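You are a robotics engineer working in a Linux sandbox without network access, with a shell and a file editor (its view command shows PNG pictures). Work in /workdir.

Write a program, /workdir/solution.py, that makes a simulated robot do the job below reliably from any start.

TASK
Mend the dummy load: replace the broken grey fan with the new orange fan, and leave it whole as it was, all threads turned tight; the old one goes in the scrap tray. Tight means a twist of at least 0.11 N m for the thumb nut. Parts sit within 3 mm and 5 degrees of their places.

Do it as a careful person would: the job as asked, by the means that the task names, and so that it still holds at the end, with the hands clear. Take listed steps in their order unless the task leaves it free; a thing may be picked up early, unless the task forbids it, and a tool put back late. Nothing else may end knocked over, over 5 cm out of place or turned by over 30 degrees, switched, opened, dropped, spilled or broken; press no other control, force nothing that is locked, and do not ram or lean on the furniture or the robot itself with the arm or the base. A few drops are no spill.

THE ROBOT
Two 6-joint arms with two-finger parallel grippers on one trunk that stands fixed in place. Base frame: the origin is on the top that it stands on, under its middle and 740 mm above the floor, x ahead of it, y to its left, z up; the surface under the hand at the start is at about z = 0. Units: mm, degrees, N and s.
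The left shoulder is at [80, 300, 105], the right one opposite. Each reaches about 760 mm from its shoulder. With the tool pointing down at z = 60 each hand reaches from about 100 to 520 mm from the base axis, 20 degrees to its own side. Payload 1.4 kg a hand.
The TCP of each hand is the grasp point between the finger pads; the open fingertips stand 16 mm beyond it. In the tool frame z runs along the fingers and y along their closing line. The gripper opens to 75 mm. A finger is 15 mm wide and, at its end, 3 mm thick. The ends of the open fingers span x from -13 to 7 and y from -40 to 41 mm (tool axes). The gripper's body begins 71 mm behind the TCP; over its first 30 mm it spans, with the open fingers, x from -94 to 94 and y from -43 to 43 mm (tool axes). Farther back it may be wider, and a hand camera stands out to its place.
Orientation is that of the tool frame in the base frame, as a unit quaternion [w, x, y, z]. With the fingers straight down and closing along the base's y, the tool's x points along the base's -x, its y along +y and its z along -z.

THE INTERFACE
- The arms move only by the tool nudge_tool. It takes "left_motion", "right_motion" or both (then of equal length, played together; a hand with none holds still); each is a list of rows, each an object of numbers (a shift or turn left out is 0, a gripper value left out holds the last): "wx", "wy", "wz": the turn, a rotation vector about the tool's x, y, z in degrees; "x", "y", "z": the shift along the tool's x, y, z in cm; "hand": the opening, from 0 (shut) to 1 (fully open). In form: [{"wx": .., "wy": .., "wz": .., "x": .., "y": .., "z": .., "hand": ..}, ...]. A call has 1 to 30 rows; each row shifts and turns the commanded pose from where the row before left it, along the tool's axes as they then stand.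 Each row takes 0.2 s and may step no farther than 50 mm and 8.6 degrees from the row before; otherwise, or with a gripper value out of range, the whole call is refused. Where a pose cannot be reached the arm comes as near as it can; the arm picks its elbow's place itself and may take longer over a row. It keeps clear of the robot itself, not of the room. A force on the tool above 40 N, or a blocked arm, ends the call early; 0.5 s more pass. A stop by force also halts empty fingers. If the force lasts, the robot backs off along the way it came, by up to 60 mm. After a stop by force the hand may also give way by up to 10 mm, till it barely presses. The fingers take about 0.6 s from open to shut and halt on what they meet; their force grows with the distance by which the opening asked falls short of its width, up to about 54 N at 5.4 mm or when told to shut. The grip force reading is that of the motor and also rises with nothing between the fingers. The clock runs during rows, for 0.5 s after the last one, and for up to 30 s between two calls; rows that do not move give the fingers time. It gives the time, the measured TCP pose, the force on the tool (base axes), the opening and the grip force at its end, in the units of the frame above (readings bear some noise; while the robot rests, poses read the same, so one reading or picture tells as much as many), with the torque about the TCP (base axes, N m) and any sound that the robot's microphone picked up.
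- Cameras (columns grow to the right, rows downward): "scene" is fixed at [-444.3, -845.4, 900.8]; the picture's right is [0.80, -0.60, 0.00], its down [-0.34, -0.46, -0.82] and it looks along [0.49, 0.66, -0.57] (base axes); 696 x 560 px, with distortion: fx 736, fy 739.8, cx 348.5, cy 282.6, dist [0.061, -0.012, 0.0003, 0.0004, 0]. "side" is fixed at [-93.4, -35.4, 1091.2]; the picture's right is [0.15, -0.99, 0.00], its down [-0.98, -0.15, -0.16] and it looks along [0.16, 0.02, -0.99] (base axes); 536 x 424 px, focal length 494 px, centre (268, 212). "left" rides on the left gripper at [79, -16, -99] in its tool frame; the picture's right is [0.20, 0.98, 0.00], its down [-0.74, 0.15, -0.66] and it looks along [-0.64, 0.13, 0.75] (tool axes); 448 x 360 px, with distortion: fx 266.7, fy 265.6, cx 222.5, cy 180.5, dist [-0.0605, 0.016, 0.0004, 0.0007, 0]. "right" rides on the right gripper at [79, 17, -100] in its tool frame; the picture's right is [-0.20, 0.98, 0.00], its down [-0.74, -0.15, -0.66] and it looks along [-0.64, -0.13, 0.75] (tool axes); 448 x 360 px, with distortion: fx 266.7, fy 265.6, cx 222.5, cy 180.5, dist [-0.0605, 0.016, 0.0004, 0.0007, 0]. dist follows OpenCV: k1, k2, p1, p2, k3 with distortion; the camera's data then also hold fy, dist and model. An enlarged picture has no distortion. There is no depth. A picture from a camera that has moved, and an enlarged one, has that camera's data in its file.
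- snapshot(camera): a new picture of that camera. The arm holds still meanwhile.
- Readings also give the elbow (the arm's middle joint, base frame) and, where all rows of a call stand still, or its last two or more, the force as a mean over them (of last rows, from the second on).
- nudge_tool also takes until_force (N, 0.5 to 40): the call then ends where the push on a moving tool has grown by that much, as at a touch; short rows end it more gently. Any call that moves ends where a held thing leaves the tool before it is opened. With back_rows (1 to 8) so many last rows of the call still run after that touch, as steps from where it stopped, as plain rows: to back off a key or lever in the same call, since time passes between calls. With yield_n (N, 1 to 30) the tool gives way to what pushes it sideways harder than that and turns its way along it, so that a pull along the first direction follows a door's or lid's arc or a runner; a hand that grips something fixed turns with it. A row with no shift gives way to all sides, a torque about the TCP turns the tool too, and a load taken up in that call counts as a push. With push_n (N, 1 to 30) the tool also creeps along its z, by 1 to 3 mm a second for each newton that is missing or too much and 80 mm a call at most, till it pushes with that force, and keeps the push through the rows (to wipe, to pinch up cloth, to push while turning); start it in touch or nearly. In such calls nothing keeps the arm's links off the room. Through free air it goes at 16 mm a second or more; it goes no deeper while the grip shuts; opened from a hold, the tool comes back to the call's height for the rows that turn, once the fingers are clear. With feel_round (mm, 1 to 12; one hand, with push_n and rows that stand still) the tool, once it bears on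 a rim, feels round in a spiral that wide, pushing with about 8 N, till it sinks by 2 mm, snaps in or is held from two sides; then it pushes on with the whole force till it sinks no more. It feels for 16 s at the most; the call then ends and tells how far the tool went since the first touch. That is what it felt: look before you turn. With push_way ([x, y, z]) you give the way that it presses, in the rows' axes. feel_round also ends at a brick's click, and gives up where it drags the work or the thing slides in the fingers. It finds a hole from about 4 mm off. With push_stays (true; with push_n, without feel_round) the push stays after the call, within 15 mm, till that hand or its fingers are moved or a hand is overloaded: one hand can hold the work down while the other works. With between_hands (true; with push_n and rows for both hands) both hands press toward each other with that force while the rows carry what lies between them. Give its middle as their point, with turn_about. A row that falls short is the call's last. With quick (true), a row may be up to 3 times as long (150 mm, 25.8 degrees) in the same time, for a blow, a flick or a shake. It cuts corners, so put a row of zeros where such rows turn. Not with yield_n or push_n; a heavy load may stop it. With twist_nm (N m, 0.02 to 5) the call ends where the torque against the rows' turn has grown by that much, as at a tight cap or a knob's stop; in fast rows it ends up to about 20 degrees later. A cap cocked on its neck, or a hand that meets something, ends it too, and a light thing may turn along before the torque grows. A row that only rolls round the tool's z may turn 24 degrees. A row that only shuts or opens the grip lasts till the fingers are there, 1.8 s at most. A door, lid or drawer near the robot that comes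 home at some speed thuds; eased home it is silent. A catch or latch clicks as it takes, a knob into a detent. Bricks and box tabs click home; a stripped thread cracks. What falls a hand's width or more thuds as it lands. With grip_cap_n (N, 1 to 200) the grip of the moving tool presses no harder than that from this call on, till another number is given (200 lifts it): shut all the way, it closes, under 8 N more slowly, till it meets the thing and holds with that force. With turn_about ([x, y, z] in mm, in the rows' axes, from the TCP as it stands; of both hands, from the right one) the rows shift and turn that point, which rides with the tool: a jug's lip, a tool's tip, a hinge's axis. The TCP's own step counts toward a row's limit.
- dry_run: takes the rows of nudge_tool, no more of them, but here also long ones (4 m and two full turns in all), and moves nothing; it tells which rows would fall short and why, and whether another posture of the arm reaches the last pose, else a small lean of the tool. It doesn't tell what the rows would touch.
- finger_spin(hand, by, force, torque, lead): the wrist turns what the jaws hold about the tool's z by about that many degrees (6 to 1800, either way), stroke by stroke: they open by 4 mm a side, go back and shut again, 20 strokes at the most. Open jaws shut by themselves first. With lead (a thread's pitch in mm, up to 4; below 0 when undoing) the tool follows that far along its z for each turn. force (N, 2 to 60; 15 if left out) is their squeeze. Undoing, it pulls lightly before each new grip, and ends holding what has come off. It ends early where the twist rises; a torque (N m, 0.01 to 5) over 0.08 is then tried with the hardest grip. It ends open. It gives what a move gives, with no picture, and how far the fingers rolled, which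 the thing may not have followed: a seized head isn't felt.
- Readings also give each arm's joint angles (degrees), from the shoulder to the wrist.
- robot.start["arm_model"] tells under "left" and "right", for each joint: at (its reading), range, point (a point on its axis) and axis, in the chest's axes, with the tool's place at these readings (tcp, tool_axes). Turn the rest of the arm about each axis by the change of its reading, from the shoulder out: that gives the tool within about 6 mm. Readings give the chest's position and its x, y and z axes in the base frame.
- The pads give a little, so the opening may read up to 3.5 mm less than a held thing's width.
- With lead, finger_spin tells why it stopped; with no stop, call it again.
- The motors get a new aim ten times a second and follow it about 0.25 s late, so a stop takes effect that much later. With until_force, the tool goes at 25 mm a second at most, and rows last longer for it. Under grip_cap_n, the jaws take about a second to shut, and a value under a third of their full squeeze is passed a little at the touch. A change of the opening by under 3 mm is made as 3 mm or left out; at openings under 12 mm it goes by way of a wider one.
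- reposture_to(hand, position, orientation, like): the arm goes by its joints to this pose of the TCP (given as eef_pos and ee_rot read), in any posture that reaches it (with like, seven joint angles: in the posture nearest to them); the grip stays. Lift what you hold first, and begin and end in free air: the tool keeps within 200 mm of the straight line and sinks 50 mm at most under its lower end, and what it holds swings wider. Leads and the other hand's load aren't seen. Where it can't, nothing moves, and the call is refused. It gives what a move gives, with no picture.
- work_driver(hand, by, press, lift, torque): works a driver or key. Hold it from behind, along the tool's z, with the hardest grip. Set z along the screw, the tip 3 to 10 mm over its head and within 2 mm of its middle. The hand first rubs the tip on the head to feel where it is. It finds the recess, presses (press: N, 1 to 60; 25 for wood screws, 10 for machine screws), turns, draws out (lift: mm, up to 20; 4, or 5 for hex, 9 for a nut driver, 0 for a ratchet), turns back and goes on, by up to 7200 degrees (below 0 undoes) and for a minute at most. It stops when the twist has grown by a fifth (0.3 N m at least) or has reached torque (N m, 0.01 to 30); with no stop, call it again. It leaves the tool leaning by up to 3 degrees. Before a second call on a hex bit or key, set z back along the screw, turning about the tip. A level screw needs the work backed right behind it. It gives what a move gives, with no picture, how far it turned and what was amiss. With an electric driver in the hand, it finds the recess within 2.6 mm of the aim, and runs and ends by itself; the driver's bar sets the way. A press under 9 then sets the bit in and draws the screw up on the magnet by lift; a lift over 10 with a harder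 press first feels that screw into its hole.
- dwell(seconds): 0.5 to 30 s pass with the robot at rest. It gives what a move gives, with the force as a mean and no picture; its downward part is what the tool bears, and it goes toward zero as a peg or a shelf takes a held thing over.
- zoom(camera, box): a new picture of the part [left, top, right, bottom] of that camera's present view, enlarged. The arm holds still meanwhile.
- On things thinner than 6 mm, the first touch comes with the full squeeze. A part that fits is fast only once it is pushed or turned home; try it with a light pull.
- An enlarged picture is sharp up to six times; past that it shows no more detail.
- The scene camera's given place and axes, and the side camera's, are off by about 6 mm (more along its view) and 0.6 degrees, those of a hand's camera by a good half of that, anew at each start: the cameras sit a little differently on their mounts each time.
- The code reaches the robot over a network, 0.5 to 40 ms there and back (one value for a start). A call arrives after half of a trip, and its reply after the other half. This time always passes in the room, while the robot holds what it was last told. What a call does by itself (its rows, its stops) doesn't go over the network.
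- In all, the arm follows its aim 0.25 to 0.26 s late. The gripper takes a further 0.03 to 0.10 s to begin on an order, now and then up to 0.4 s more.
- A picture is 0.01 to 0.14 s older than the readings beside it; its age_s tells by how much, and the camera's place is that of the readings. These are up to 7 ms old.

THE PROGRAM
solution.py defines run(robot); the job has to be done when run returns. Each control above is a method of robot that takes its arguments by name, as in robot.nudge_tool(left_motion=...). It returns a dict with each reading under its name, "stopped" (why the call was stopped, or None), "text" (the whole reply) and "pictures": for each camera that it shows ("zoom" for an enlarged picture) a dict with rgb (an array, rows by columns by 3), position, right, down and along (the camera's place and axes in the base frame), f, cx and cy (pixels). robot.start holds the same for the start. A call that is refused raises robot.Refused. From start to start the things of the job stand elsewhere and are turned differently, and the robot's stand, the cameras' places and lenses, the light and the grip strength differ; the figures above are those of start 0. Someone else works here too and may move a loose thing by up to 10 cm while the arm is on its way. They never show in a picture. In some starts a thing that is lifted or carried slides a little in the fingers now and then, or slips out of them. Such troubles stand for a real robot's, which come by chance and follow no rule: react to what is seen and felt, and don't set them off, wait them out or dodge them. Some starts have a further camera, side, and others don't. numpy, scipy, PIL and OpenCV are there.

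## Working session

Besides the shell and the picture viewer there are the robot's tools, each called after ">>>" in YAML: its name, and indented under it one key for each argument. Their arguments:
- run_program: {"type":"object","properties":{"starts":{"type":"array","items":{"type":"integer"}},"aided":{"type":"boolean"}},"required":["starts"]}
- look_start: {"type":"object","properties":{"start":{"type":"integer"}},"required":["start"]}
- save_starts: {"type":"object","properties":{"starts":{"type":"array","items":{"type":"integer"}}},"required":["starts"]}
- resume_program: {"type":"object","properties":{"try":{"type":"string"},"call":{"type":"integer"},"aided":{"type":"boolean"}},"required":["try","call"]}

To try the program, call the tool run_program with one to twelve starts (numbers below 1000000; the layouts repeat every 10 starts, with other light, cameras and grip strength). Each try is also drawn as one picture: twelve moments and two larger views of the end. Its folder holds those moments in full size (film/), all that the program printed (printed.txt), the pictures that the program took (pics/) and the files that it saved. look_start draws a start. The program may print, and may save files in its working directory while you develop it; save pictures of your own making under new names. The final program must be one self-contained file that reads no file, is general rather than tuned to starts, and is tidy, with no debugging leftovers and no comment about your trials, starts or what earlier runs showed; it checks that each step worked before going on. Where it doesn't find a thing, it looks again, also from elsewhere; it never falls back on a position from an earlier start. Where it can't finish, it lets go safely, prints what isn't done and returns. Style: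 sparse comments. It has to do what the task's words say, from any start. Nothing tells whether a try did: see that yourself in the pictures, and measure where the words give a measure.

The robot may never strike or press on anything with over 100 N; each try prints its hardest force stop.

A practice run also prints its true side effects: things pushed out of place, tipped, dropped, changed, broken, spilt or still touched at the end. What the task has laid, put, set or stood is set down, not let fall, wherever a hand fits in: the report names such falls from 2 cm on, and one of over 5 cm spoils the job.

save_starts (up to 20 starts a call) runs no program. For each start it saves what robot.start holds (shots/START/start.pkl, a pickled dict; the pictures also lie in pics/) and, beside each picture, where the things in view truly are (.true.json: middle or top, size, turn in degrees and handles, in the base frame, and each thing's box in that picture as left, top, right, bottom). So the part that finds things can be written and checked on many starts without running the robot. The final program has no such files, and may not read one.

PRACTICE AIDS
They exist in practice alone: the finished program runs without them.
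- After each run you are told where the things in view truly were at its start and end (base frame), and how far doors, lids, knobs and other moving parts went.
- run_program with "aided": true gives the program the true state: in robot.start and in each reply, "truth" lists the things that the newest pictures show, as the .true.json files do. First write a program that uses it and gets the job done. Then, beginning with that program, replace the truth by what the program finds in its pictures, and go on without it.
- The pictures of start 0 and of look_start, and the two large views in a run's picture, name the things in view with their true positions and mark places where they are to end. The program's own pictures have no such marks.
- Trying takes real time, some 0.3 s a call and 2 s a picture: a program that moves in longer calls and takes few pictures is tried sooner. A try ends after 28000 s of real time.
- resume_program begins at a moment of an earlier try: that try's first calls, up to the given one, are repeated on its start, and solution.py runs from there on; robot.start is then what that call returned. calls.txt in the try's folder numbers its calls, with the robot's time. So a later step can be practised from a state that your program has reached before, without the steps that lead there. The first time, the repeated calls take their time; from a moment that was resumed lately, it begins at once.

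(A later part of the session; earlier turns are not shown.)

```bash
cd /workdir/dev && sed -n 330,610p p8_job.py; cat harness.py x7.py build mk plan.py
```

```text
                seen &= ~s.crossed(apply(inv(Y), pic.eye), apply(inv(Y), P), 1.0, 4.0)
        say('bare', seen.sum(), np.sum(seen & (table < 0.5)))
        return np.sum(seen & (table < 0.5)) < 3 + 0.1 * seen.sum()

    def set_down(self, arm, goals, tray=None):
        room, thing = self.room, arm.held
        goal = self.best_goal(arm, goals)
        if goal is None:
            raise Trouble(f"the {thing.name} cannot be put there as it is held")
        self.travel(arm, raised(goal @ inv(thing.in_hand), self.rise(goal)))
        self.look_in_hand(arm)
        if tray:
            before = tray.X
            goal = self.look(arm, tray) @ inv(before) @ goal
        elif not self.bare(arm, thing, goal):
            room.shunned.append(goal[:2, 3])
            raise Trouble("something lies in the way")
        T = goal @ inv(thing.in_hand)
        self.slide(arm, raised(T, 8))
        self.bear_down(arm, T)
        self.let_go(arm)
        self.slide(arm, raised(arm.tool, 35), 12)
        thing.doubt = KNOWN
        self.look(arm, thing)

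    def holder(self, thing):
        return next((arm for arm in self.arms if arm.held is thing), None)

    def bring(self, thing, goals):
        """Gets the thing into a hand that can put it at one of the goals(), regrasping on the table if need be."""
        for _ in range(8):
            arm = self.holder(thing)
            if arm and self.best_goal(arm, goals()) is not None:
                return arm
            if arm:
                self.set_down(arm, self.parking(thing, arm))
            elif plan := self.plan(thing, goals()):
                self.take(plan[0], thing, plan[1])
            else:
                between = self.relay(thing, goals())
                arm, grasp = self.plan(thing, between)
                self.take(arm, thing, grasp)
                if arm.held:
                    self.set_down(arm, between)
        raise Trouble(f"the {thing.name} could not be taken")

    def park(self, thing):
        if not self.on_table(thing):
            goals = self.parking(thing, self.holder(thing) or self.main)
            self.set_down(self.bring(thing, lambda: goals), goals)

    def scrap(self, thing):
        tray = self.room.tray
        places = np.vstack([turns(x, y, TRAY_FLOOR) for x, y in ((0, 0), (18, 0), (-18, 0), (0, 12), (0, -12))])
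        places = np.array([X for X in places if np.all(np.abs(apply(X, thing.lattice)[:, :2]) < (60, 50))])
        if self.holder(thing) or not self.in_tray(thing):
            arm = self.bring(thing, lambda: tray.X @ places)
            self.set_down(arm, tray.X @ places, tray)
        if not self.in_tray(thing):
            raise Trouble(f"the {thing.name} is not in the tray")

    # The studs

    def mount(self, thing):
        room = self.room
        places = thing.home @ (turns(0, 0, 0) if thing in room.nuts else np.eye(4)[None])
        arm = self.bring(thing, lambda: room.load.X @ places)
        place = inv(room.load.X) @ self.best_goal(arm, room.load.X @ places)
        entry = STUD_TOP - place[2, 3]
        at = lambda height: room.load.X @ raised(place, height) @ inv(thing.in_hand)
        off = lambda: gap(place, inv(self.look(arm, room.load)) @ arm.tool @ thing.in_hand)
        self.travel(arm, at(entry + 14))
        self.look_in_hand(arm)
        e = off()
        say('hover', e)
        self.slide(arm, at(entry + 5))
        for attempt in range(5):
            e = off()
            say('at 5', e)
            for _ in range(4):
                arm.settle(at(entry + 2.5), point=thing.in_hand[:3, 3], tries=3)
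                e = off()
                say('aligned', e)
                if norm(e[:2]) < 0.7 and abs(e[5]) < 0.8:
                    break
            self.slide(arm, at(entry - 4), 2)
            self.look_in_hand(arm)
            e = off()
            say('lowered', e, entry, arm.reply[arm.side + '_wrist_force'], brief())
            if e[2] < entry - 1.0:
                break
            self.slide(arm, at(entry + 4))
        else:
            raise Trouble(f"the {thing.name} does not go onto the studs")
        if thing not in room.nuts:
            self.slide(arm, at(-3), 5)
            self.look_in_hand(arm)
            e = off()
            say('down', e, arm.reply[arm.side + '_wrist_force'], brief())
        if thing is room.new:
            for force in (8, 15, 25):
                arm.nudge([{"x": 0.0}] * 10, push_n=force, push_way=(-arm.tool[2, :3]).tolist())
                self.look_in_hand(arm)
                e = off()
                say('pushed', force, e, arm.reply[arm.side + '_wrist_force'], brief())
                if e[2] < 0.7:
                    break
        self.let_go(arm)
        thing.seat = raised(place, max((inv(room.load.X) @ thing.X)[2, 3] - place[2, 3], 0))
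        self.slide(arm, raised(arm.tool, 12 if thing in room.nuts else 25), 8)
        e = self.look_on_load(arm, thing)
        say('mounted', e, brief())

    def over(self, nut, yaw, lift=0.0):
        """The tool's pose for turning the nut."""
        return self.room.load.X @ down(*nut.home[:2, 3], GUARD_TOP + 31.5 + lift, yaw)

    def roll_range(self, arm, nut):
        """The least and the greatest yaw, in the load's frame, between which the hand can roll on the nut."""
        room = self.room
        middle = arm.chain.bearing((room.load.X @ nut.home)[:3, 3]) - yaw_of(room.load.X)
        yaws = middle + np.arange(-128, 129, 4)
        Q = arm.chain.solve(np.array([self.over(nut, yaw) for yaw in yaws]))
        ok = arm.slack(Q) > 3
        ok[ok] = room.clearance(arm, Q[ok], nut.opening, but=[room.load, *room.parts]) > 15
        runs = [list(run) for good, run in itertools.groupby(range(len(ok)), ok.__getitem__) if good]
        run = max(runs, key=len, default=[0])
        return yaws[run[0]], yaws[run[-1]]

    def roll(self, arm, nut, start, end, lift=0.0, step=22.0, **options):
        yaws = np.linspace(start, end, int(abs(end - start) / step) + 2)[1:]
        path = arm.chain.solve(np.array([self.over(nut, yaw, lift) for yaw in yaws]))
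        return arm.follow(path, **options, **({"quick": True} if step > 8 else {}))

    def reach_nut(self, nut):
        """Brings the open fingers round the nut's head; gives the range to roll in and the present yaw."""
        arm = self.main
        yaw = np.mean(self.roll_range(arm, nut))
        if norm(gap(arm.tool, self.over(nut, yaw))[:2]) > 5 or arm.tool[2, 3] > 125 or arm.tool[2, 2] > -0.99:
            for height in (28, 17):
                for _ in range(3):
                    T = self.over(nut, yaw, height)
                    self.travel(arm, T, nut.opening) if height == 28 else self.slide(arm, T)
                    self.look(arm, nut)
                    if norm(gap(T, self.over(nut, yaw, height))[:2]) < 20:
                        break
                    yaw = np.mean(self.roll_range(arm, nut))
        else:
            yaw += wrap(heading(arm.tool) - yaw_of(self.room.load.X) - yaw)
        self.slide(arm, self.over(nut, yaw))
        low, high = self.roll_range(arm, nut)
        return low, high, yaw + 360 * round(((low + high) / 2 - yaw) / 360)

    def unscrew(self, nut):
        arm = self.main
        low, high, yaw = self.reach_nut(nut)
        for stroke in range(40):
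            check = stroke % 3 == 0 or nut.seat[2, 3] > GUARD_TOP + THREAD - 1
            self.roll(arm, nut, yaw, low, 0.5, still=3 if check else 1)
            if check:
                e = self.look_on_load(arm, nut)
                say('nut', stroke, e, gap(arm.tool, self.over(nut, low)))
            off = nut.seat[2, 3] > GUARD_TOP + THREAD - 0.45
            arm.grip(0, 25 if stroke else 45)
            self.roll(arm, nut, low, high, 0.5)
            arm.grip(nut.opening)
            yaw = high
            nut.seat = raised(nut.home, min(nut.seat[2, 3] - GUARD_TOP + PITCH * (high - low) / 360, THREAD))
            if off:
                return
        raise Trouble("a thumb nut does not come off")

    def twist(self, arm):
        """The twist that the fingers put on the nut, less the wrist's own friction."""
        readings = [arm.reply] + [arm.note(self.robot.dwell(seconds=0.5)) for _ in range(2)]
        return np.mean([r[arm.side + "_moment"][2] for r in readings]) - 0.06

    def screw(self, nut):
        arm = self.main
        low, high, yaw = self.reach_nut(nut)
        for stroke in range(40):
            check = stroke % 3 == 0 or nut.seat[2, 3] < GUARD_TOP + 1
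            self.roll(arm, nut, yaw, high, 0.5, still=3 if check else 1)
            if check:
                e = self.look_on_load(arm, nut)
                say('nut', stroke, e, gap(arm.tool, self.over(nut, high)))
            if nut.seat[2, 3] < GUARD_TOP + 0.45:
                break
            arm.grip(0, 10)
            self.roll(arm, nut, high, low, -1.5)
            arm.grip(nut.opening)
            yaw = low
            nut.seat = raised(nut.home, max(nut.seat[2, 3] - GUARD_TOP - PITCH * (high - low) / 360, 0))
        for stroke in range(4):
            arm.grip(0, 200)
            stopped = self.roll(arm, nut, high, low + 40, 0, 6, twist_nm=0.12)
            yaw = low + (heading(arm.tool) - yaw_of(self.room.load.X) - low + 60) % 360 - 60
            twist = 0
            while stopped and twist < 0.2 and yaw > low + 4:
                self.roll(arm, nut, yaw, yaw - 4, 0, 3)
                yaw -= 4
                twist = self.twist(arm)
                say('twist', yaw - low, twist, (arm.aim - arm.q)[5])
            arm.resync()
            arm.grip(nut.opening)
            if twist >= 0.2:
                e = self.look_on_load(arm, nut)
                say('tight', e)
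                self.slide(arm, raised(arm.tool, 25), 12)
                return
            self.roll(arm, nut, yaw, high, 0.5)
        raise Trouble("a thumb nut does not get tight")

    def choose_main(self):
        spans = [min(np.ptp(self.roll_range(arm, nut)) for nut in self.room.nuts)
                 - norm(self.room.load.X[:2, 3] - arm.chain.base) / 5 for arm in self.arms]
        self.main = self.arms[int(np.argmax(spans))]

    # The steps

    def take_off(self, nut):
        if nut not in self.loose:
            self.unscrew(nut)
            self.loose.append(nut)
        self.park(nut)

    def put_on(self, thing):
        if thing.seat is None:
            self.mount(thing)
        if thing in self.room.nuts:
            self.screw(thing)

    def steps(self):
        room = self.room
        return [*((f"take off thumb nut {i + 1}", self.take_off, nut) for i, nut in enumerate(room.nuts)),
                ("take off the guard", self.park, room.guard),
                ("put the grey fan in the tray", self.scrap, room.old),
                ("fit the orange fan", self.put_on, room.new),
                ("fit the guard", self.put_on, room.guard),
                *((f"fit and tighten thumb nut {i + 1}", self.put_on, nut) for i, nut in enumerate(room.nuts))]

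    def back_off(self):
        for arm in self.arms:
            if arm.calibrated and arm.tool[2, 3] < 135:
                if not arm.held and 10 < arm.width < 65:
                    arm.grip(arm.width + 10)
                self.lift(arm, min(35, 140 - arm.tool[2, 3]))

    def recover(self, thing):
        room, arm = self.room, self.main
        if thing.home is not None and thing.X is not None and room.load.X is not None:
            if norm(gap(room.load.X @ thing.home, thing.X)[:2]) < 12:
                arm = min(self.arms, key=lambda a: norm(gap(a.tool, thing.X)[:3]))
                thing.seat = raised(thing.home, THREAD * (thing in self.loose))
                try:
                    self.look_on_load(arm, thing)
                    return
                except Lost as lost:
                    if lost.thing is room.load:
                        thing.seat = None
        self.seek(thing)

    def insist(self, step, thing):
        lost = None
        for attempt in range(7):
            try:
                if attempt:
                    self.back_off()
                if lost:
                    self.recover(lost)
                    lost = None
                return step(thing)
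            except (Trouble, self.robot.Refused) as trouble:
                say('TROUBLE', repr(trouble), traceback.format_exc(limit=-3), brief())
                if attempt == 6:
                    raise
                lost = getattr(trouble, "thing", lost)

# ======== development harness ========
import os, types, sys, pickle, time, json, traceback
np.set_printoptions(precision=2,suppress=True,linewidth=220)
_m=types.ModuleType(__name__); 
class Proxy:
    """Counts and logs the calls."""
    def __init__(s,robot): s._r=robot; s.start=robot.start; s.Refused=robot.Refused; s.n=0; s.h='left'; s.truth=robot.start.get('truth'); s.t=0
    def __reduce__(s): return (_proxy,())
    def __getattr__(s,name):
        def f(**k):
            s.n+=1
            o=getattr(s._r,name)(**k)
            if 'truth' in o: s.truth=o['truth']
            s.t=o.get('time_s',s.t)
            if name not in('zoom','snapshot','dry_run'):
                h=s.h=k.get('hand') or ('left' if 'left_motion' in k else 'right' if 'right_motion' in k else s.h)
                extra={a:b for a,b in o.items() if not a.startswith(('left_','right_','chest','left j','right j')) and a not in('text','truth','pictures','time_s','stops so far') and not a.startswith('stopped ') and b}
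                opts={a:b for a,b in k.items() if not a.endswith('_motion') and a not in('hand','position','orientation','like')}
                CALLS.write(f"#{s.n} t={s.t:.1f} {name} {h} rows={len(k.get(h+'_motion',[]))} {opts} p={o[h+'_eef_pos']} q={o[h+'_joint angles']} F={o[h+'_wrist_force']} M={o[h+'_moment']} w={o[h+'_gripper_width']} g={o[h+'_grip_force']} {extra}\n"); CALLS.flush()
                if extra or name=='finger_spin': print(f"   #{s.n} {name} {opts} w={o[h+'_gripper_width']} {extra}")
            return o
        return f
def _proxy(): return PROXY
def begin(robot):
    global PROXY,CALLS
    CALLS=open('moves.txt','w'); PROXY=Proxy(robot); os.makedirs('fits',exist_ok=True)
    _m.__dict__.update(globals()); sys.modules[__name__]=_m
    return PROXY
def checkpoint(job,name):
    pickle.dump((job,PROXY.n),open(f'cp_{name}.pkl','wb')); print(f'== cp {name} #{PROXY.n} t={PROXY.t:.0f}',end=' ')
def restore(path):
    job,PROXY.n=pickle.load(open(path,'rb')); return job
def overlay(pic,items,z=2):
    im=cv2.resize(np.clip(pic.rgb,0,255).astype(np.uint8)[:,:,::-1],None,fx=z,fy=z,interpolation=cv2.INTER_CUBIC).copy()
    for model,X,others in items:
        E,uv,n=in_picture(pic,model.edges(X,pic.eye,others),X)
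        if not len(E): continue
        off,clear=find_edges(pic,E,uv,n,2)
        for p,o,c in zip(uv,off,clear):
            q=((p+.5)*z-.5)*16
            cv2.circle(im,(int(q[0]),int(q[1])),14,(0,255,255) if (abs(o)<1 and c>.3) else (255,0,255),-1,cv2.LINE_AA,4)
    return im
_match=Eyes.match; NFIT=[0]
def match_logged(self,pics,model,guess,spread,others,least=0.55):
    t=time.process_time(); f=_match(self,pics,model,guess,spread,others,least); NFIT[0]+=1
    who=sys._getframe(1).f_code.co_name; name=f'fits/{PROXY.n:04d}_{NFIT[0]:03d}_{who}'
    CALLS.write(f"    fit {name} share={f.share:.2f} n={f.count} d={gap(guess@pose(model.centre),f.X@pose(model.centre))} sd={np.sqrt(np.diag(f.cov))} cpu={time.process_time()-t:.1f}\n")
    cv2.imwrite(name+'.jpg',overlay(pics[0],[(model,f.X,others)]))
    pickle.dump(dict(pics=[dict(rgb=p.rgb.astype(np.uint8),T=p.T,f=p.f,c=p.c,dist=p.dist) for p in pics],guess=guess,spread=spread,X=f.X,share=f.share,tool=others[0][1] if others else None,others=[o[1] for o in others]),open(name+'.pkl','wb'))
    return f
Eyes.match=match_logged
def true_pose(o,name,k=0):
    t=[t for t in o if t['name']==name and 'centre' in t][k]
    X=flat(*t['centre'][:2],t['foot_top_z'][0],t['yaw'])
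    return X@flat(0,3.5) if name in('new orange fan','broken grey fan') else X
QUIET=('identify','nut','pull','alike','hover','at 5','aligned','lowered','down','pushed','mounted','twist','bare','done')
def say(*a):
    print(f'#{PROXY.n}',*(a[:2] if a[0]=='TROUBLE' else a)) if a[0] not in QUIET else 0; CALLS.write('  '+' '.join(str(x) for x in a)+'\n')
def brief():
    return ' '.join(f"{t['name'].split()[-2][:3]}{[int(v) for v in t['centre']]}y{t['yaw']:.0f}t{t['tilt']}".replace(' ','') for t in PROXY.truth or [] if 'centre' in t and t['name'] not in('fan leaflet',))
def truth_survey(j,robot):
    r=j.room; rng=np.random.default_rng(1)
    for t,name in((r.load,'dummy load'),(r.new,'new orange fan'),(r.tray,'scrap tray'),(r.leaflet,'fan leaflet')):
        if any(x['name']==name for x in robot.truth): t.X=true_pose(robot.truth,name)@flat(*rng.normal(0,5,2),0,rng.normal(0,2))
    r.table=table_outline([Picture(robot.start['pictures']['scene'])],r.load.X[:2,3])
    j.eyes.move_anchor(r.load.X,VAGUE); j.choose_main()
def run(robot,resume=None,first=0):
    W=time.time(); robot=begin(robot)
    if resume: j=restore(resume)
    else:
        j=Job(robot); j.survey(); say('survey',[(t.name,t.X[:2,3].round(),round(yaw_of(t.X))) for t in j.room.things if t.X is not None],j.main.side,brief())
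    for i,(name,f,thing) in enumerate(j.steps()):
        if i<first: continue
        try: j.insist(f,thing)
        except Exception as e:
            traceback.print_exc(limit=-4,file=sys.stdout); j.main.picture(); say(brief()); return
        say('done',i,name,f'wall {time.time()-W:.0f} cpu {time.process_time():.0f}',brief()); checkpoint(j,str(i))
    for arm in j.arms:
        if arm.calibrated: j.rest(arm)
#!/bin/bash
cd /workdir; cat dev/p[0-9]_*.py dev/harness.py "$1" > solution.py; python3 -m py_compile solution.py
#!/bin/bash
# usage: dev/mk script.py  -> runs the library parts + util + script
cd /workdir; cat dev/p[0-8]_*.py dev/util.py "$1" > /tmp/run_$$.py; shift; python3 /tmp/run_$$.py "$@"; rm /tmp/run_$$.py
VERB='-v' in sys.argv
def say(*a): pass
def brief(): pass
class R:
    def __init__(s,st): s.start=st
    Refused=KeyError
LOG=[]
def tele(self,path,still=1,width=None,**o):
    self.q=np.array(path[-1])-self.offset; self.aim=self.q
    if self.slack(np.array(path)).min()<1: LOG.append('SLACK %.0f'%self.slack(np.array(path)).min())
    if width is not None: self.width=width
    return 'x' if 'twist_nm' in o else None
Arm.follow=tele; Arm.resync=lambda s:None; Arm.nudge=lambda s,*a,**k:None
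def _set(s,T,*a,**k): s.go(T); return True
Arm.settle=_set
def _cal(s): s.calibrated=True; return 1
Arm.calibrate=_cal
Eyes.measure=lambda s,arm,model,guess,*a,**k:guess
Eyes.in_hand=lambda s,*a,**k:True
class PJ(Job):
    def take(s,arm,thing,grasp):
        def g(w,f=None): arm.width=w or thing.width
        arm.grip=g; LOG.append(f'{arm.side[0]}:{thing.name[:5]}'+('/' if grasp[2,2]>-.99 else '')); Job.take(s,arm,thing,grasp)
    def bear_down(s,arm,T): s.slide(arm,T); LOG.append('@%d,%d'%(T[0,3],T[1,3]))
    def look_on_load(s,arm,thing): return gap(thing.home,thing.seat)
    def twist(s,arm): return 1
    def bare(s,*a): return True
    def travel(s,arm,T,width=None):
        Job.travel(s,arm,T,width)
_route=Room.route
def route(s,arm,T,width):
    try: p=_route(s,arm,T,width)
    except Trouble:
        def who(q):
            P,rad=arm.balls(q[None],max(width,arm.width),arm.held)
            d={t.name:(s.distance(P,[u for u in s.things if u is not t])-rad)[0] for t in s.standing()}
            k=min(d,key=lambda k:d[k].min()); return f'{k} {d[k].min():.0f} ball {d[k].argmin()} all {s.clearance(arm,q[None],width,arm.held,wary=True)[0]:.0f} q {q.round()}'
        LOG.append(f'\n   from {arm.tool[:3,3].round()} [{who(arm.joints)}]\n   to {T[:3,3].round()} [{who(arm.chain.solve(T))}]\n'); raise
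    c=s.clearance(arm,p,max(width,arm.width),arm.held,wary=True)
    if c.min()<8: LOG.append(f'(c{c.min():.0f})')
    return p
Room.route=route
def setup(n,rng=None):
    st=start_of(n); j=PJ(R(st)); r=j.room
    for a in j.arms:
        def g(w,f=None,a=a): a.width=w or 20
        a.grip=g
    for t,name in((r.load,'dummy load'),(r.new,'new orange fan'),(r.tray,'scrap tray'),(r.leaflet,'fan leaflet')):
        t.X=true_pose(st,name) if any(x['name']==name for x in st['truth']) else flat(-180,20,0,90)
    r.table=table_outline([Picture(st['pictures'][k]) for k in('scene','side')],np.array([70.,110,110]))
    if rng is not None:
        for t in (r.load,r.new,r.tray):
            X0=t.X
            for _ in range(200):
                t.X=flat(*(X0[:2,3]+rng.uniform(-70,70,2)),0,rng.uniform(0,360)); P=apply(t.X,t.lattice)
                if r.distance(P,[t]).min()>10 and (P[:,:2]@r.table[:,:2].T+r.table[:,2]).max()<0 and min(norm(P[:,:2]-a.chain.base,axis=1).min() for a in j.arms)>100: break
            else: t.X=X0
    j.eyes.move_anchor(r.load.X,VAGUE); return j
if __name__=='__main__':
  import traceback
  seeds=[int(a) for a in sys.argv[1:] if a.isdigit()] or [0]
  for seed in seeds:
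   for n in range(10):
    j=setup(n,np.random.default_rng(seed*100+n) if seed else None); LOG.clear(); t=time.time()
    try:
        j.choose_main(); LOG.append(f'main={j.main.side[0]} {[int(np.ptp(j.roll_range(j.main,u))) for u in j.room.nuts]}')
        for name,f,thing in j.steps(): f(thing)
    except Trouble as e:
        LOG.append(f'FAIL {f.__name__} {e} load {j.room.load.X[:2,3]} new {j.room.new.X[:2,3]} tray {j.room.tray.X[:2,3]}')
        if VERB: traceback.print_exc()
    print(seed,n,f'{time.time()-t:.0f}s',' '.join(LOG))
```

```bash
cd /workdir && ls -t v | head -5; ls runs | tail -12; grep -h "  pull" runs/*/moves.txt | head -30; grep -n "right" runs/016_start23/moves.txt | grep -v "zoom" | cut -c1-330 | head -8; cat dev/util.py | head -40
```

```text
a.png
a.jpg
leaf.png
scenes1.png
scenes0.png
015_start12
015_start13
015_start14
015_start15
015_start16
015_start17
015_start18
015_start19
016_start1
016_start23
016_start25
016_start28
  pull 7 6.882399343072848 7.003560721505238 [-0.1, 0.4, -2.2] dum[184,-133,41]y-45t0 ora[261,52,13]y66t0 fan[184,-133,81]y-45t0 thu[149,-133,88]y-45t0 thu[219,-133,99]y4t0 gre[182,-136,61]y-45t0 scr[172,184,14]y-89t0
  pull 7 7.039414998641135 7.453081435487121 [-1.2, -0.2, -2.7] dum[184,-133,41]y-45t0 ora[261,52,13]y66t0 fan[184,-133,81]y-45t0 thu[149,-134,99]y12t0 thu[245,-282,12]y49t0 gre[182,-136,61]y-45t0 scr[172,184,14]y-89t0
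  pull 7 7.926018392063412 7.831564405720371 [0.3, -1.0, -1.1] dum[184,-133,41]y-45t0 ora[261,52,13]y66t0 fan[185,-133,88]y-45t0 thu[268,-223,12]y89t0 thu[245,-282,12]y49t0 gre[181,-135,61]y-45t0 scr[172,184,14]y-89t0
  pull 7 8.407427439394468 8.028074119138708 [-0.2, 1.4, -2.2] dum[184,-133,41]y-45t0 ora[261,52,13]y66t0 fan[329,-360,8]y-89t0 thu[268,-223,12]y89t0 thu[245,-282,12]y49t0 gre[182,-136,69]y-46t0 scr[172,184,14]y-89t0
  pull 7 0.37972524115757267 1.7187153460866398 [-2.7, 0.9, -11.4]
  pull 14 0.8086013597093142 1.956104725533251 [-3.7, 0.1, -12.5]
  pull 21 1.5825785482789883 6.223399913039216 [-4.6, 1.3, -13.5]
  pull 7 0.07912910505125126 0.44608157609900445 [-2.0, 1.8, -9.4]
  pull 14 0.46819040877049645 2.330151196540072 [-3.2, 0.4, -12.4]
  pull 7 -0.21937873053546753 0.8175405376515243 [-2.7, -0.3, -12.5]
  pull 14 0.4876788777372951 4.680535056893788 [-3.8, -2.7, -14.0]
14:#15 t=22.2 dwell right rows=0 {'seconds': 0.5} p=[301.7, -243.0, 180.5] q=[9.8, -21.5, 0.0, 111.5, 60.7, 87.6, 10.1] F=[0.1, -0.4, 0.4] M=[-0.01, 0.03, 0.02] w=75.0 g=0.1 {}
15:#17 t=23.2 dwell right rows=0 {'seconds': 0.5} p=[301.7, -243.0, 180.5] q=[9.8, -21.5, 0.0, 111.5, 60.7, 87.6, 10.1] F=[0.7, -0.8, 0.0] M=[-0.02, -0.04, -0.04] w=75.0 g=0.1 {}
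16:#19 t=24.2 dwell right rows=0 {'seconds': 0.5} p=[301.7, -243.0, 180.5] q=[9.8, -21.5, 0.0, 111.5, 60.7, 87.6, 10.1] F=[0.1, -1.0, -0.1] M=[-0.02, -0.02, -0.01] w=75.0 g=0.1 {}
17:#21 t=25.2 dwell right rows=0 {'seconds': 0.5} p=[301.7, -243.0, 180.5] q=[9.8, -21.5, 0.0, 111.5, 60.7, 87.6, 10.1] F=[-1.0, -0.2, -0.8] M=[-0.01, -0.02, 0.01] w=75.0 g=0.1 {}
19:#23 t=26.3 dwell right rows=0 {'seconds': 0.5} p=[301.7, -243.0, 180.5] q=[9.8, -21.5, 0.0, 111.5, 60.7, 87.6, 10.1] F=[0.2, -0.4, -0.1] M=[-0.01, 0.02, 0.02] w=75.0 g=0.1 {}
20:#25 t=27.3 dwell right rows=0 {'seconds': 0.5} p=[301.7, -243.0, 180.5] q=[9.8, -21.5, 0.0, 111.5, 60.7, 87.6, 10.1] F=[-0.8, 0.0, 0.0] M=[0.02, -0.01, 0.02] w=75.0 g=0.0 {}
21:#27 t=28.4 dwell right rows=0 {'seconds': 0.5} p=[301.7, -243.0, 180.5] q=[9.8, -21.5, 0.0, 111.5, 60.7, 87.6, 10.1] F=[-0.6, 0.5, 0.3] M=[0.0, -0.02, 0.01] w=75.0 g=0.1 {}
22:#29 t=29.4 dwell right rows=0 {'seconds': 0.5} p=[301.7, -243.0, 180.5] q=[9.8, -21.5, 0.0, 111.5, 60.7, 87.6, 10.1] F=[0.1, 0.7, 0.3] M=[0.01, -0.01, -0.01] w=75.0 g=0.1 {}
import pickle, glob, json, time, sys
np.set_printoptions(precision=2,suppress=True,linewidth=200)
def overlay(pic,items,z=2):
    im=cv2.resize(np.clip(pic.rgb,0,255).astype(np.uint8)[:,:,::-1],None,fx=z,fy=z,interpolation=cv2.INTER_CUBIC).copy()
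    for it in items:
        model,X=it[:2]; others=it[2] if len(it)>2 else ()
        E,uv,n=in_picture(pic,model.edges(X,pic.eye,others),X)
        if not len(E): continue
        off,clear=find_edges(pic,E,uv,n,2)
        for p,o,c in zip(uv,off,clear):
            q=((p+.5)*z-.5)*16
            cv2.circle(im,(int(q[0]),int(q[1])),18,(0,255,255) if (abs(o)<1 and c>.3) else (255,0,255),-1,cv2.LINE_AA,4)
    return im
def sheet(ims,name,cols=2):
    h=max(i.shape[0] for i in ims);w=max(i.shape[1] for i in ims)
    ims=[cv2.copyMakeBorder(i,0,h-i.shape[0],0,w-i.shape[1],0) for i in ims]
    while len(ims)%cols: ims.append(np.zeros_like(ims[0]))
    cv2.imwrite(name,np.vstack([np.hstack(ims[i:i+cols]) for i in range(0,len(ims),cols)]))
def true_pose(o,name,k=0):
    t=[t for t in o['truth'] if t['name']==name and 'centre' in t][k]
    X=flat(*t['centre'][:2],t['foot_top_z'][0],t['yaw'])
    return X@flat(0,3.5) if name in('new orange fan','broken grey fan') else X
def rpose(o,h):
    q=o[h+'_ee_rot']; return pose(o[h+'_eef_pos'],Rotation.from_quat([q[1],q[2],q[3],q[0]]).as_matrix())
def calib(s,h):
    p=Picture(s['pictures'][h]); p.T=inv(rpose(s,h))@p.T; M=fingers_model(75)
    f=max((fit([p],M,X,[3]*3+[.3]*3,(4,3,2,1),prior=np.eye(4)) for X in sweep(p,M,[np.eye(4)],10)),key=lambda f:f.share)
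    return inv(f.X)@p.T

def start_of(n):
    s=pickle.load(open(f'/workdir/shots/{n}/start.pkl','rb'))
    s['truth']=list({(t['name'],str(t.get('centre'))):t for f in glob.glob(f'/workdir/shots/{n}/pics/*.true.json') for t in json.load(open(f))['things']}.values())
    return s
def load_fit(path):
    d=pickle.load(open(path,'rb'))
    pics=[]
    for p in d['pics']:
        q=Picture.__new__(Picture); q.rgb=p['rgb'].astype(np.float32); q.size=np.array(q.rgb.shape[1::-1]); q.T=p['T'];q.f=p['f'];q.c=p['c'];q.dist=p['dist'];q.smooth=cv2.GaussianBlur(q.rgb,(0,0),.7); pics.append(q)
    d['pics']=pics; return d
def pic_of(p):
```

View /workdir/v/a.png

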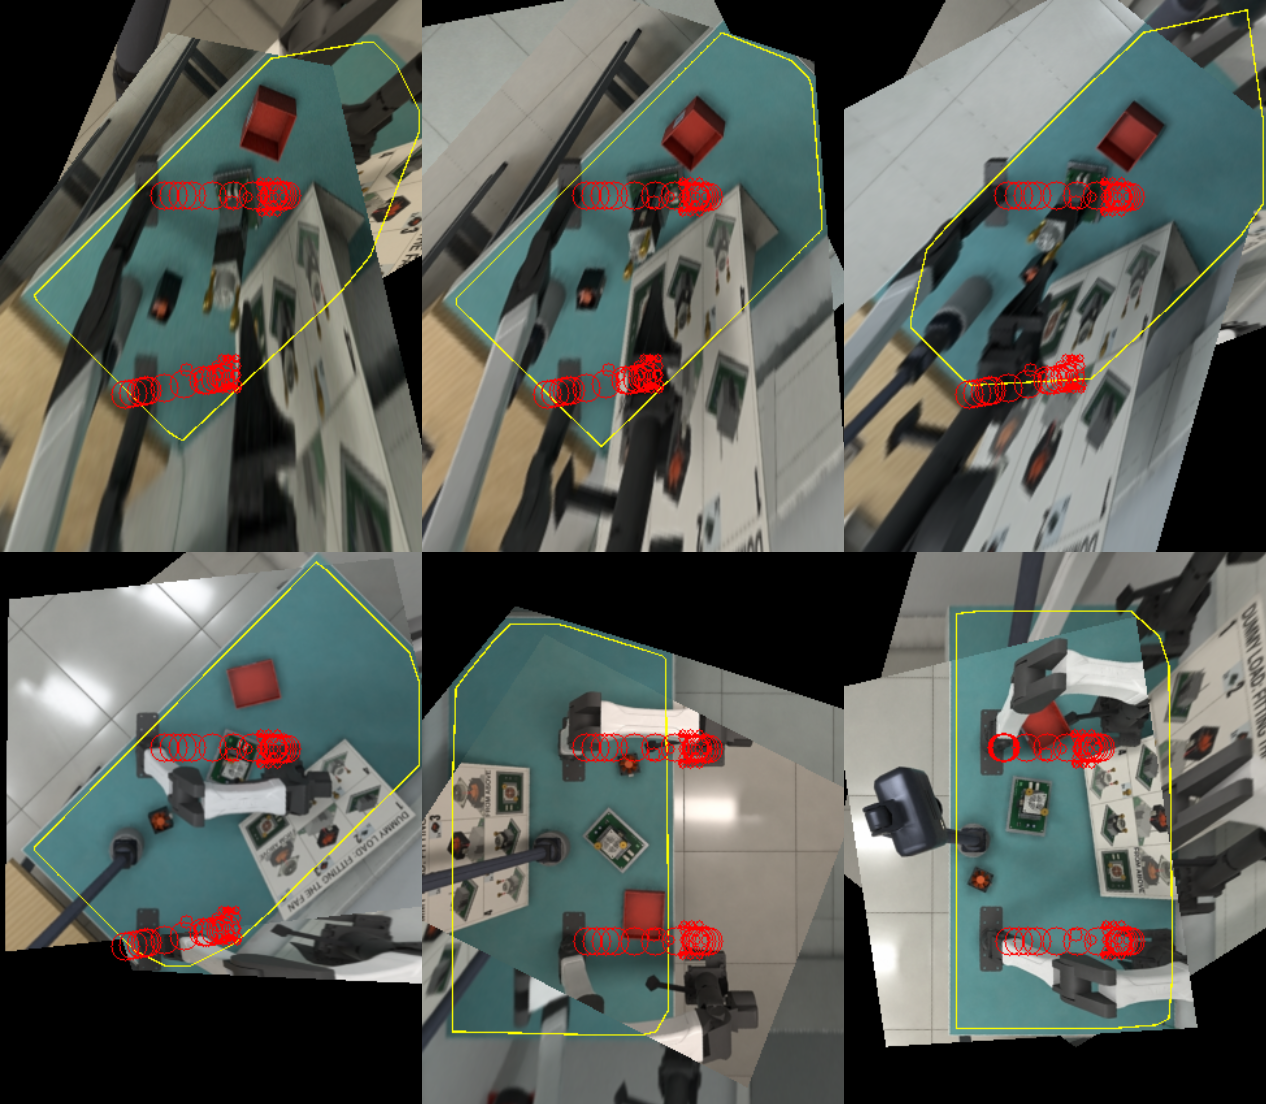

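```bash
cd /workdir && grep -n "right" runs/016_start23/moves.txt | grep -v "dwell" | cut -c1-330 | head -8; ls runs/016_start23/ runs/016_start23/film | head -40
```

```text
157:#184 t=209.9 reposture_to right rows=0 {} p=[301.7, -243.0, 180.4] q=[9.9, -21.5, 0.0, 111.5, 60.7, 87.6, 10.1] F=[1.0, -1.0, -0.3] M=[-0.03, 0.02, -0.02] w=75.0 g=0.2 {}
158:#185 t=211.9 nudge_tool right rows=11 {} p=[253.9, -308.8, 179.5] q=[-7.6, -16.2, 0.0, 105.2, 79.8, 84.4, 1.0] F=[-2.0, 4.1, -0.4] M=[-0.17, -0.16, -0.02] w=75.0 g=0.0 {'stopped': 'stopped in row 8 (right hand): the arm was blocked; the commanded pose is now the measured one', 'stops so far': 1, 'stopped in row 8 (right hand
179:#221 t=266.0 reposture_to right rows=0 {} p=[256.2, -303.4, 179.2] q=[-6.7, -16.1, 0.0, 105.3, 79.4, 83.6, 1.5] F=[-0.1, 0.6, 1.1] M=[0.02, 0.0, 0.04] w=75.0 g=0.0 {'stops so far': 1}
180:#222 t=271.5 nudge_tool right rows=25 {} p=[109.9, -116.1, 153.0] q=[84.9, -11.5, 0.0, 108.6, 83.3, 89.9, -49.9] F=[0.8, -1.6, -0.2] M=[0.03, 0.01, -0.05] w=75.0 g=0.0 {'stops so far': 1}
194:#227 t=282.4 nudge_tool right rows=29 {} p=[236.7, -311.8, 162.1] q=[-1.5, -8.9, 0.0, 104.7, 86.2, 90.3, -8.4] F=[-0.9, 0.2, -0.2] M=[0.02, 0.04, -0.01] w=75.0 g=0.0 {'stopped': 'stopped in row 25 (right hand): the arm was blocked (forearm on something outside); the commanded pose is now the measured one', 'stops so far': 2,
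runs/016_start23/:
calls.txt
film
film.png
fits
moves.txt
pics
printed.txt
solution.py

runs/016_start23/film:
00_0s.png
01_18s.png
02_41s.png
03_59s.png
04_77s.png
05_100s.png
06_119s.png
07_156s.png
08_186s.png
09_225s.png
10_273s.png
11_309s.png
```

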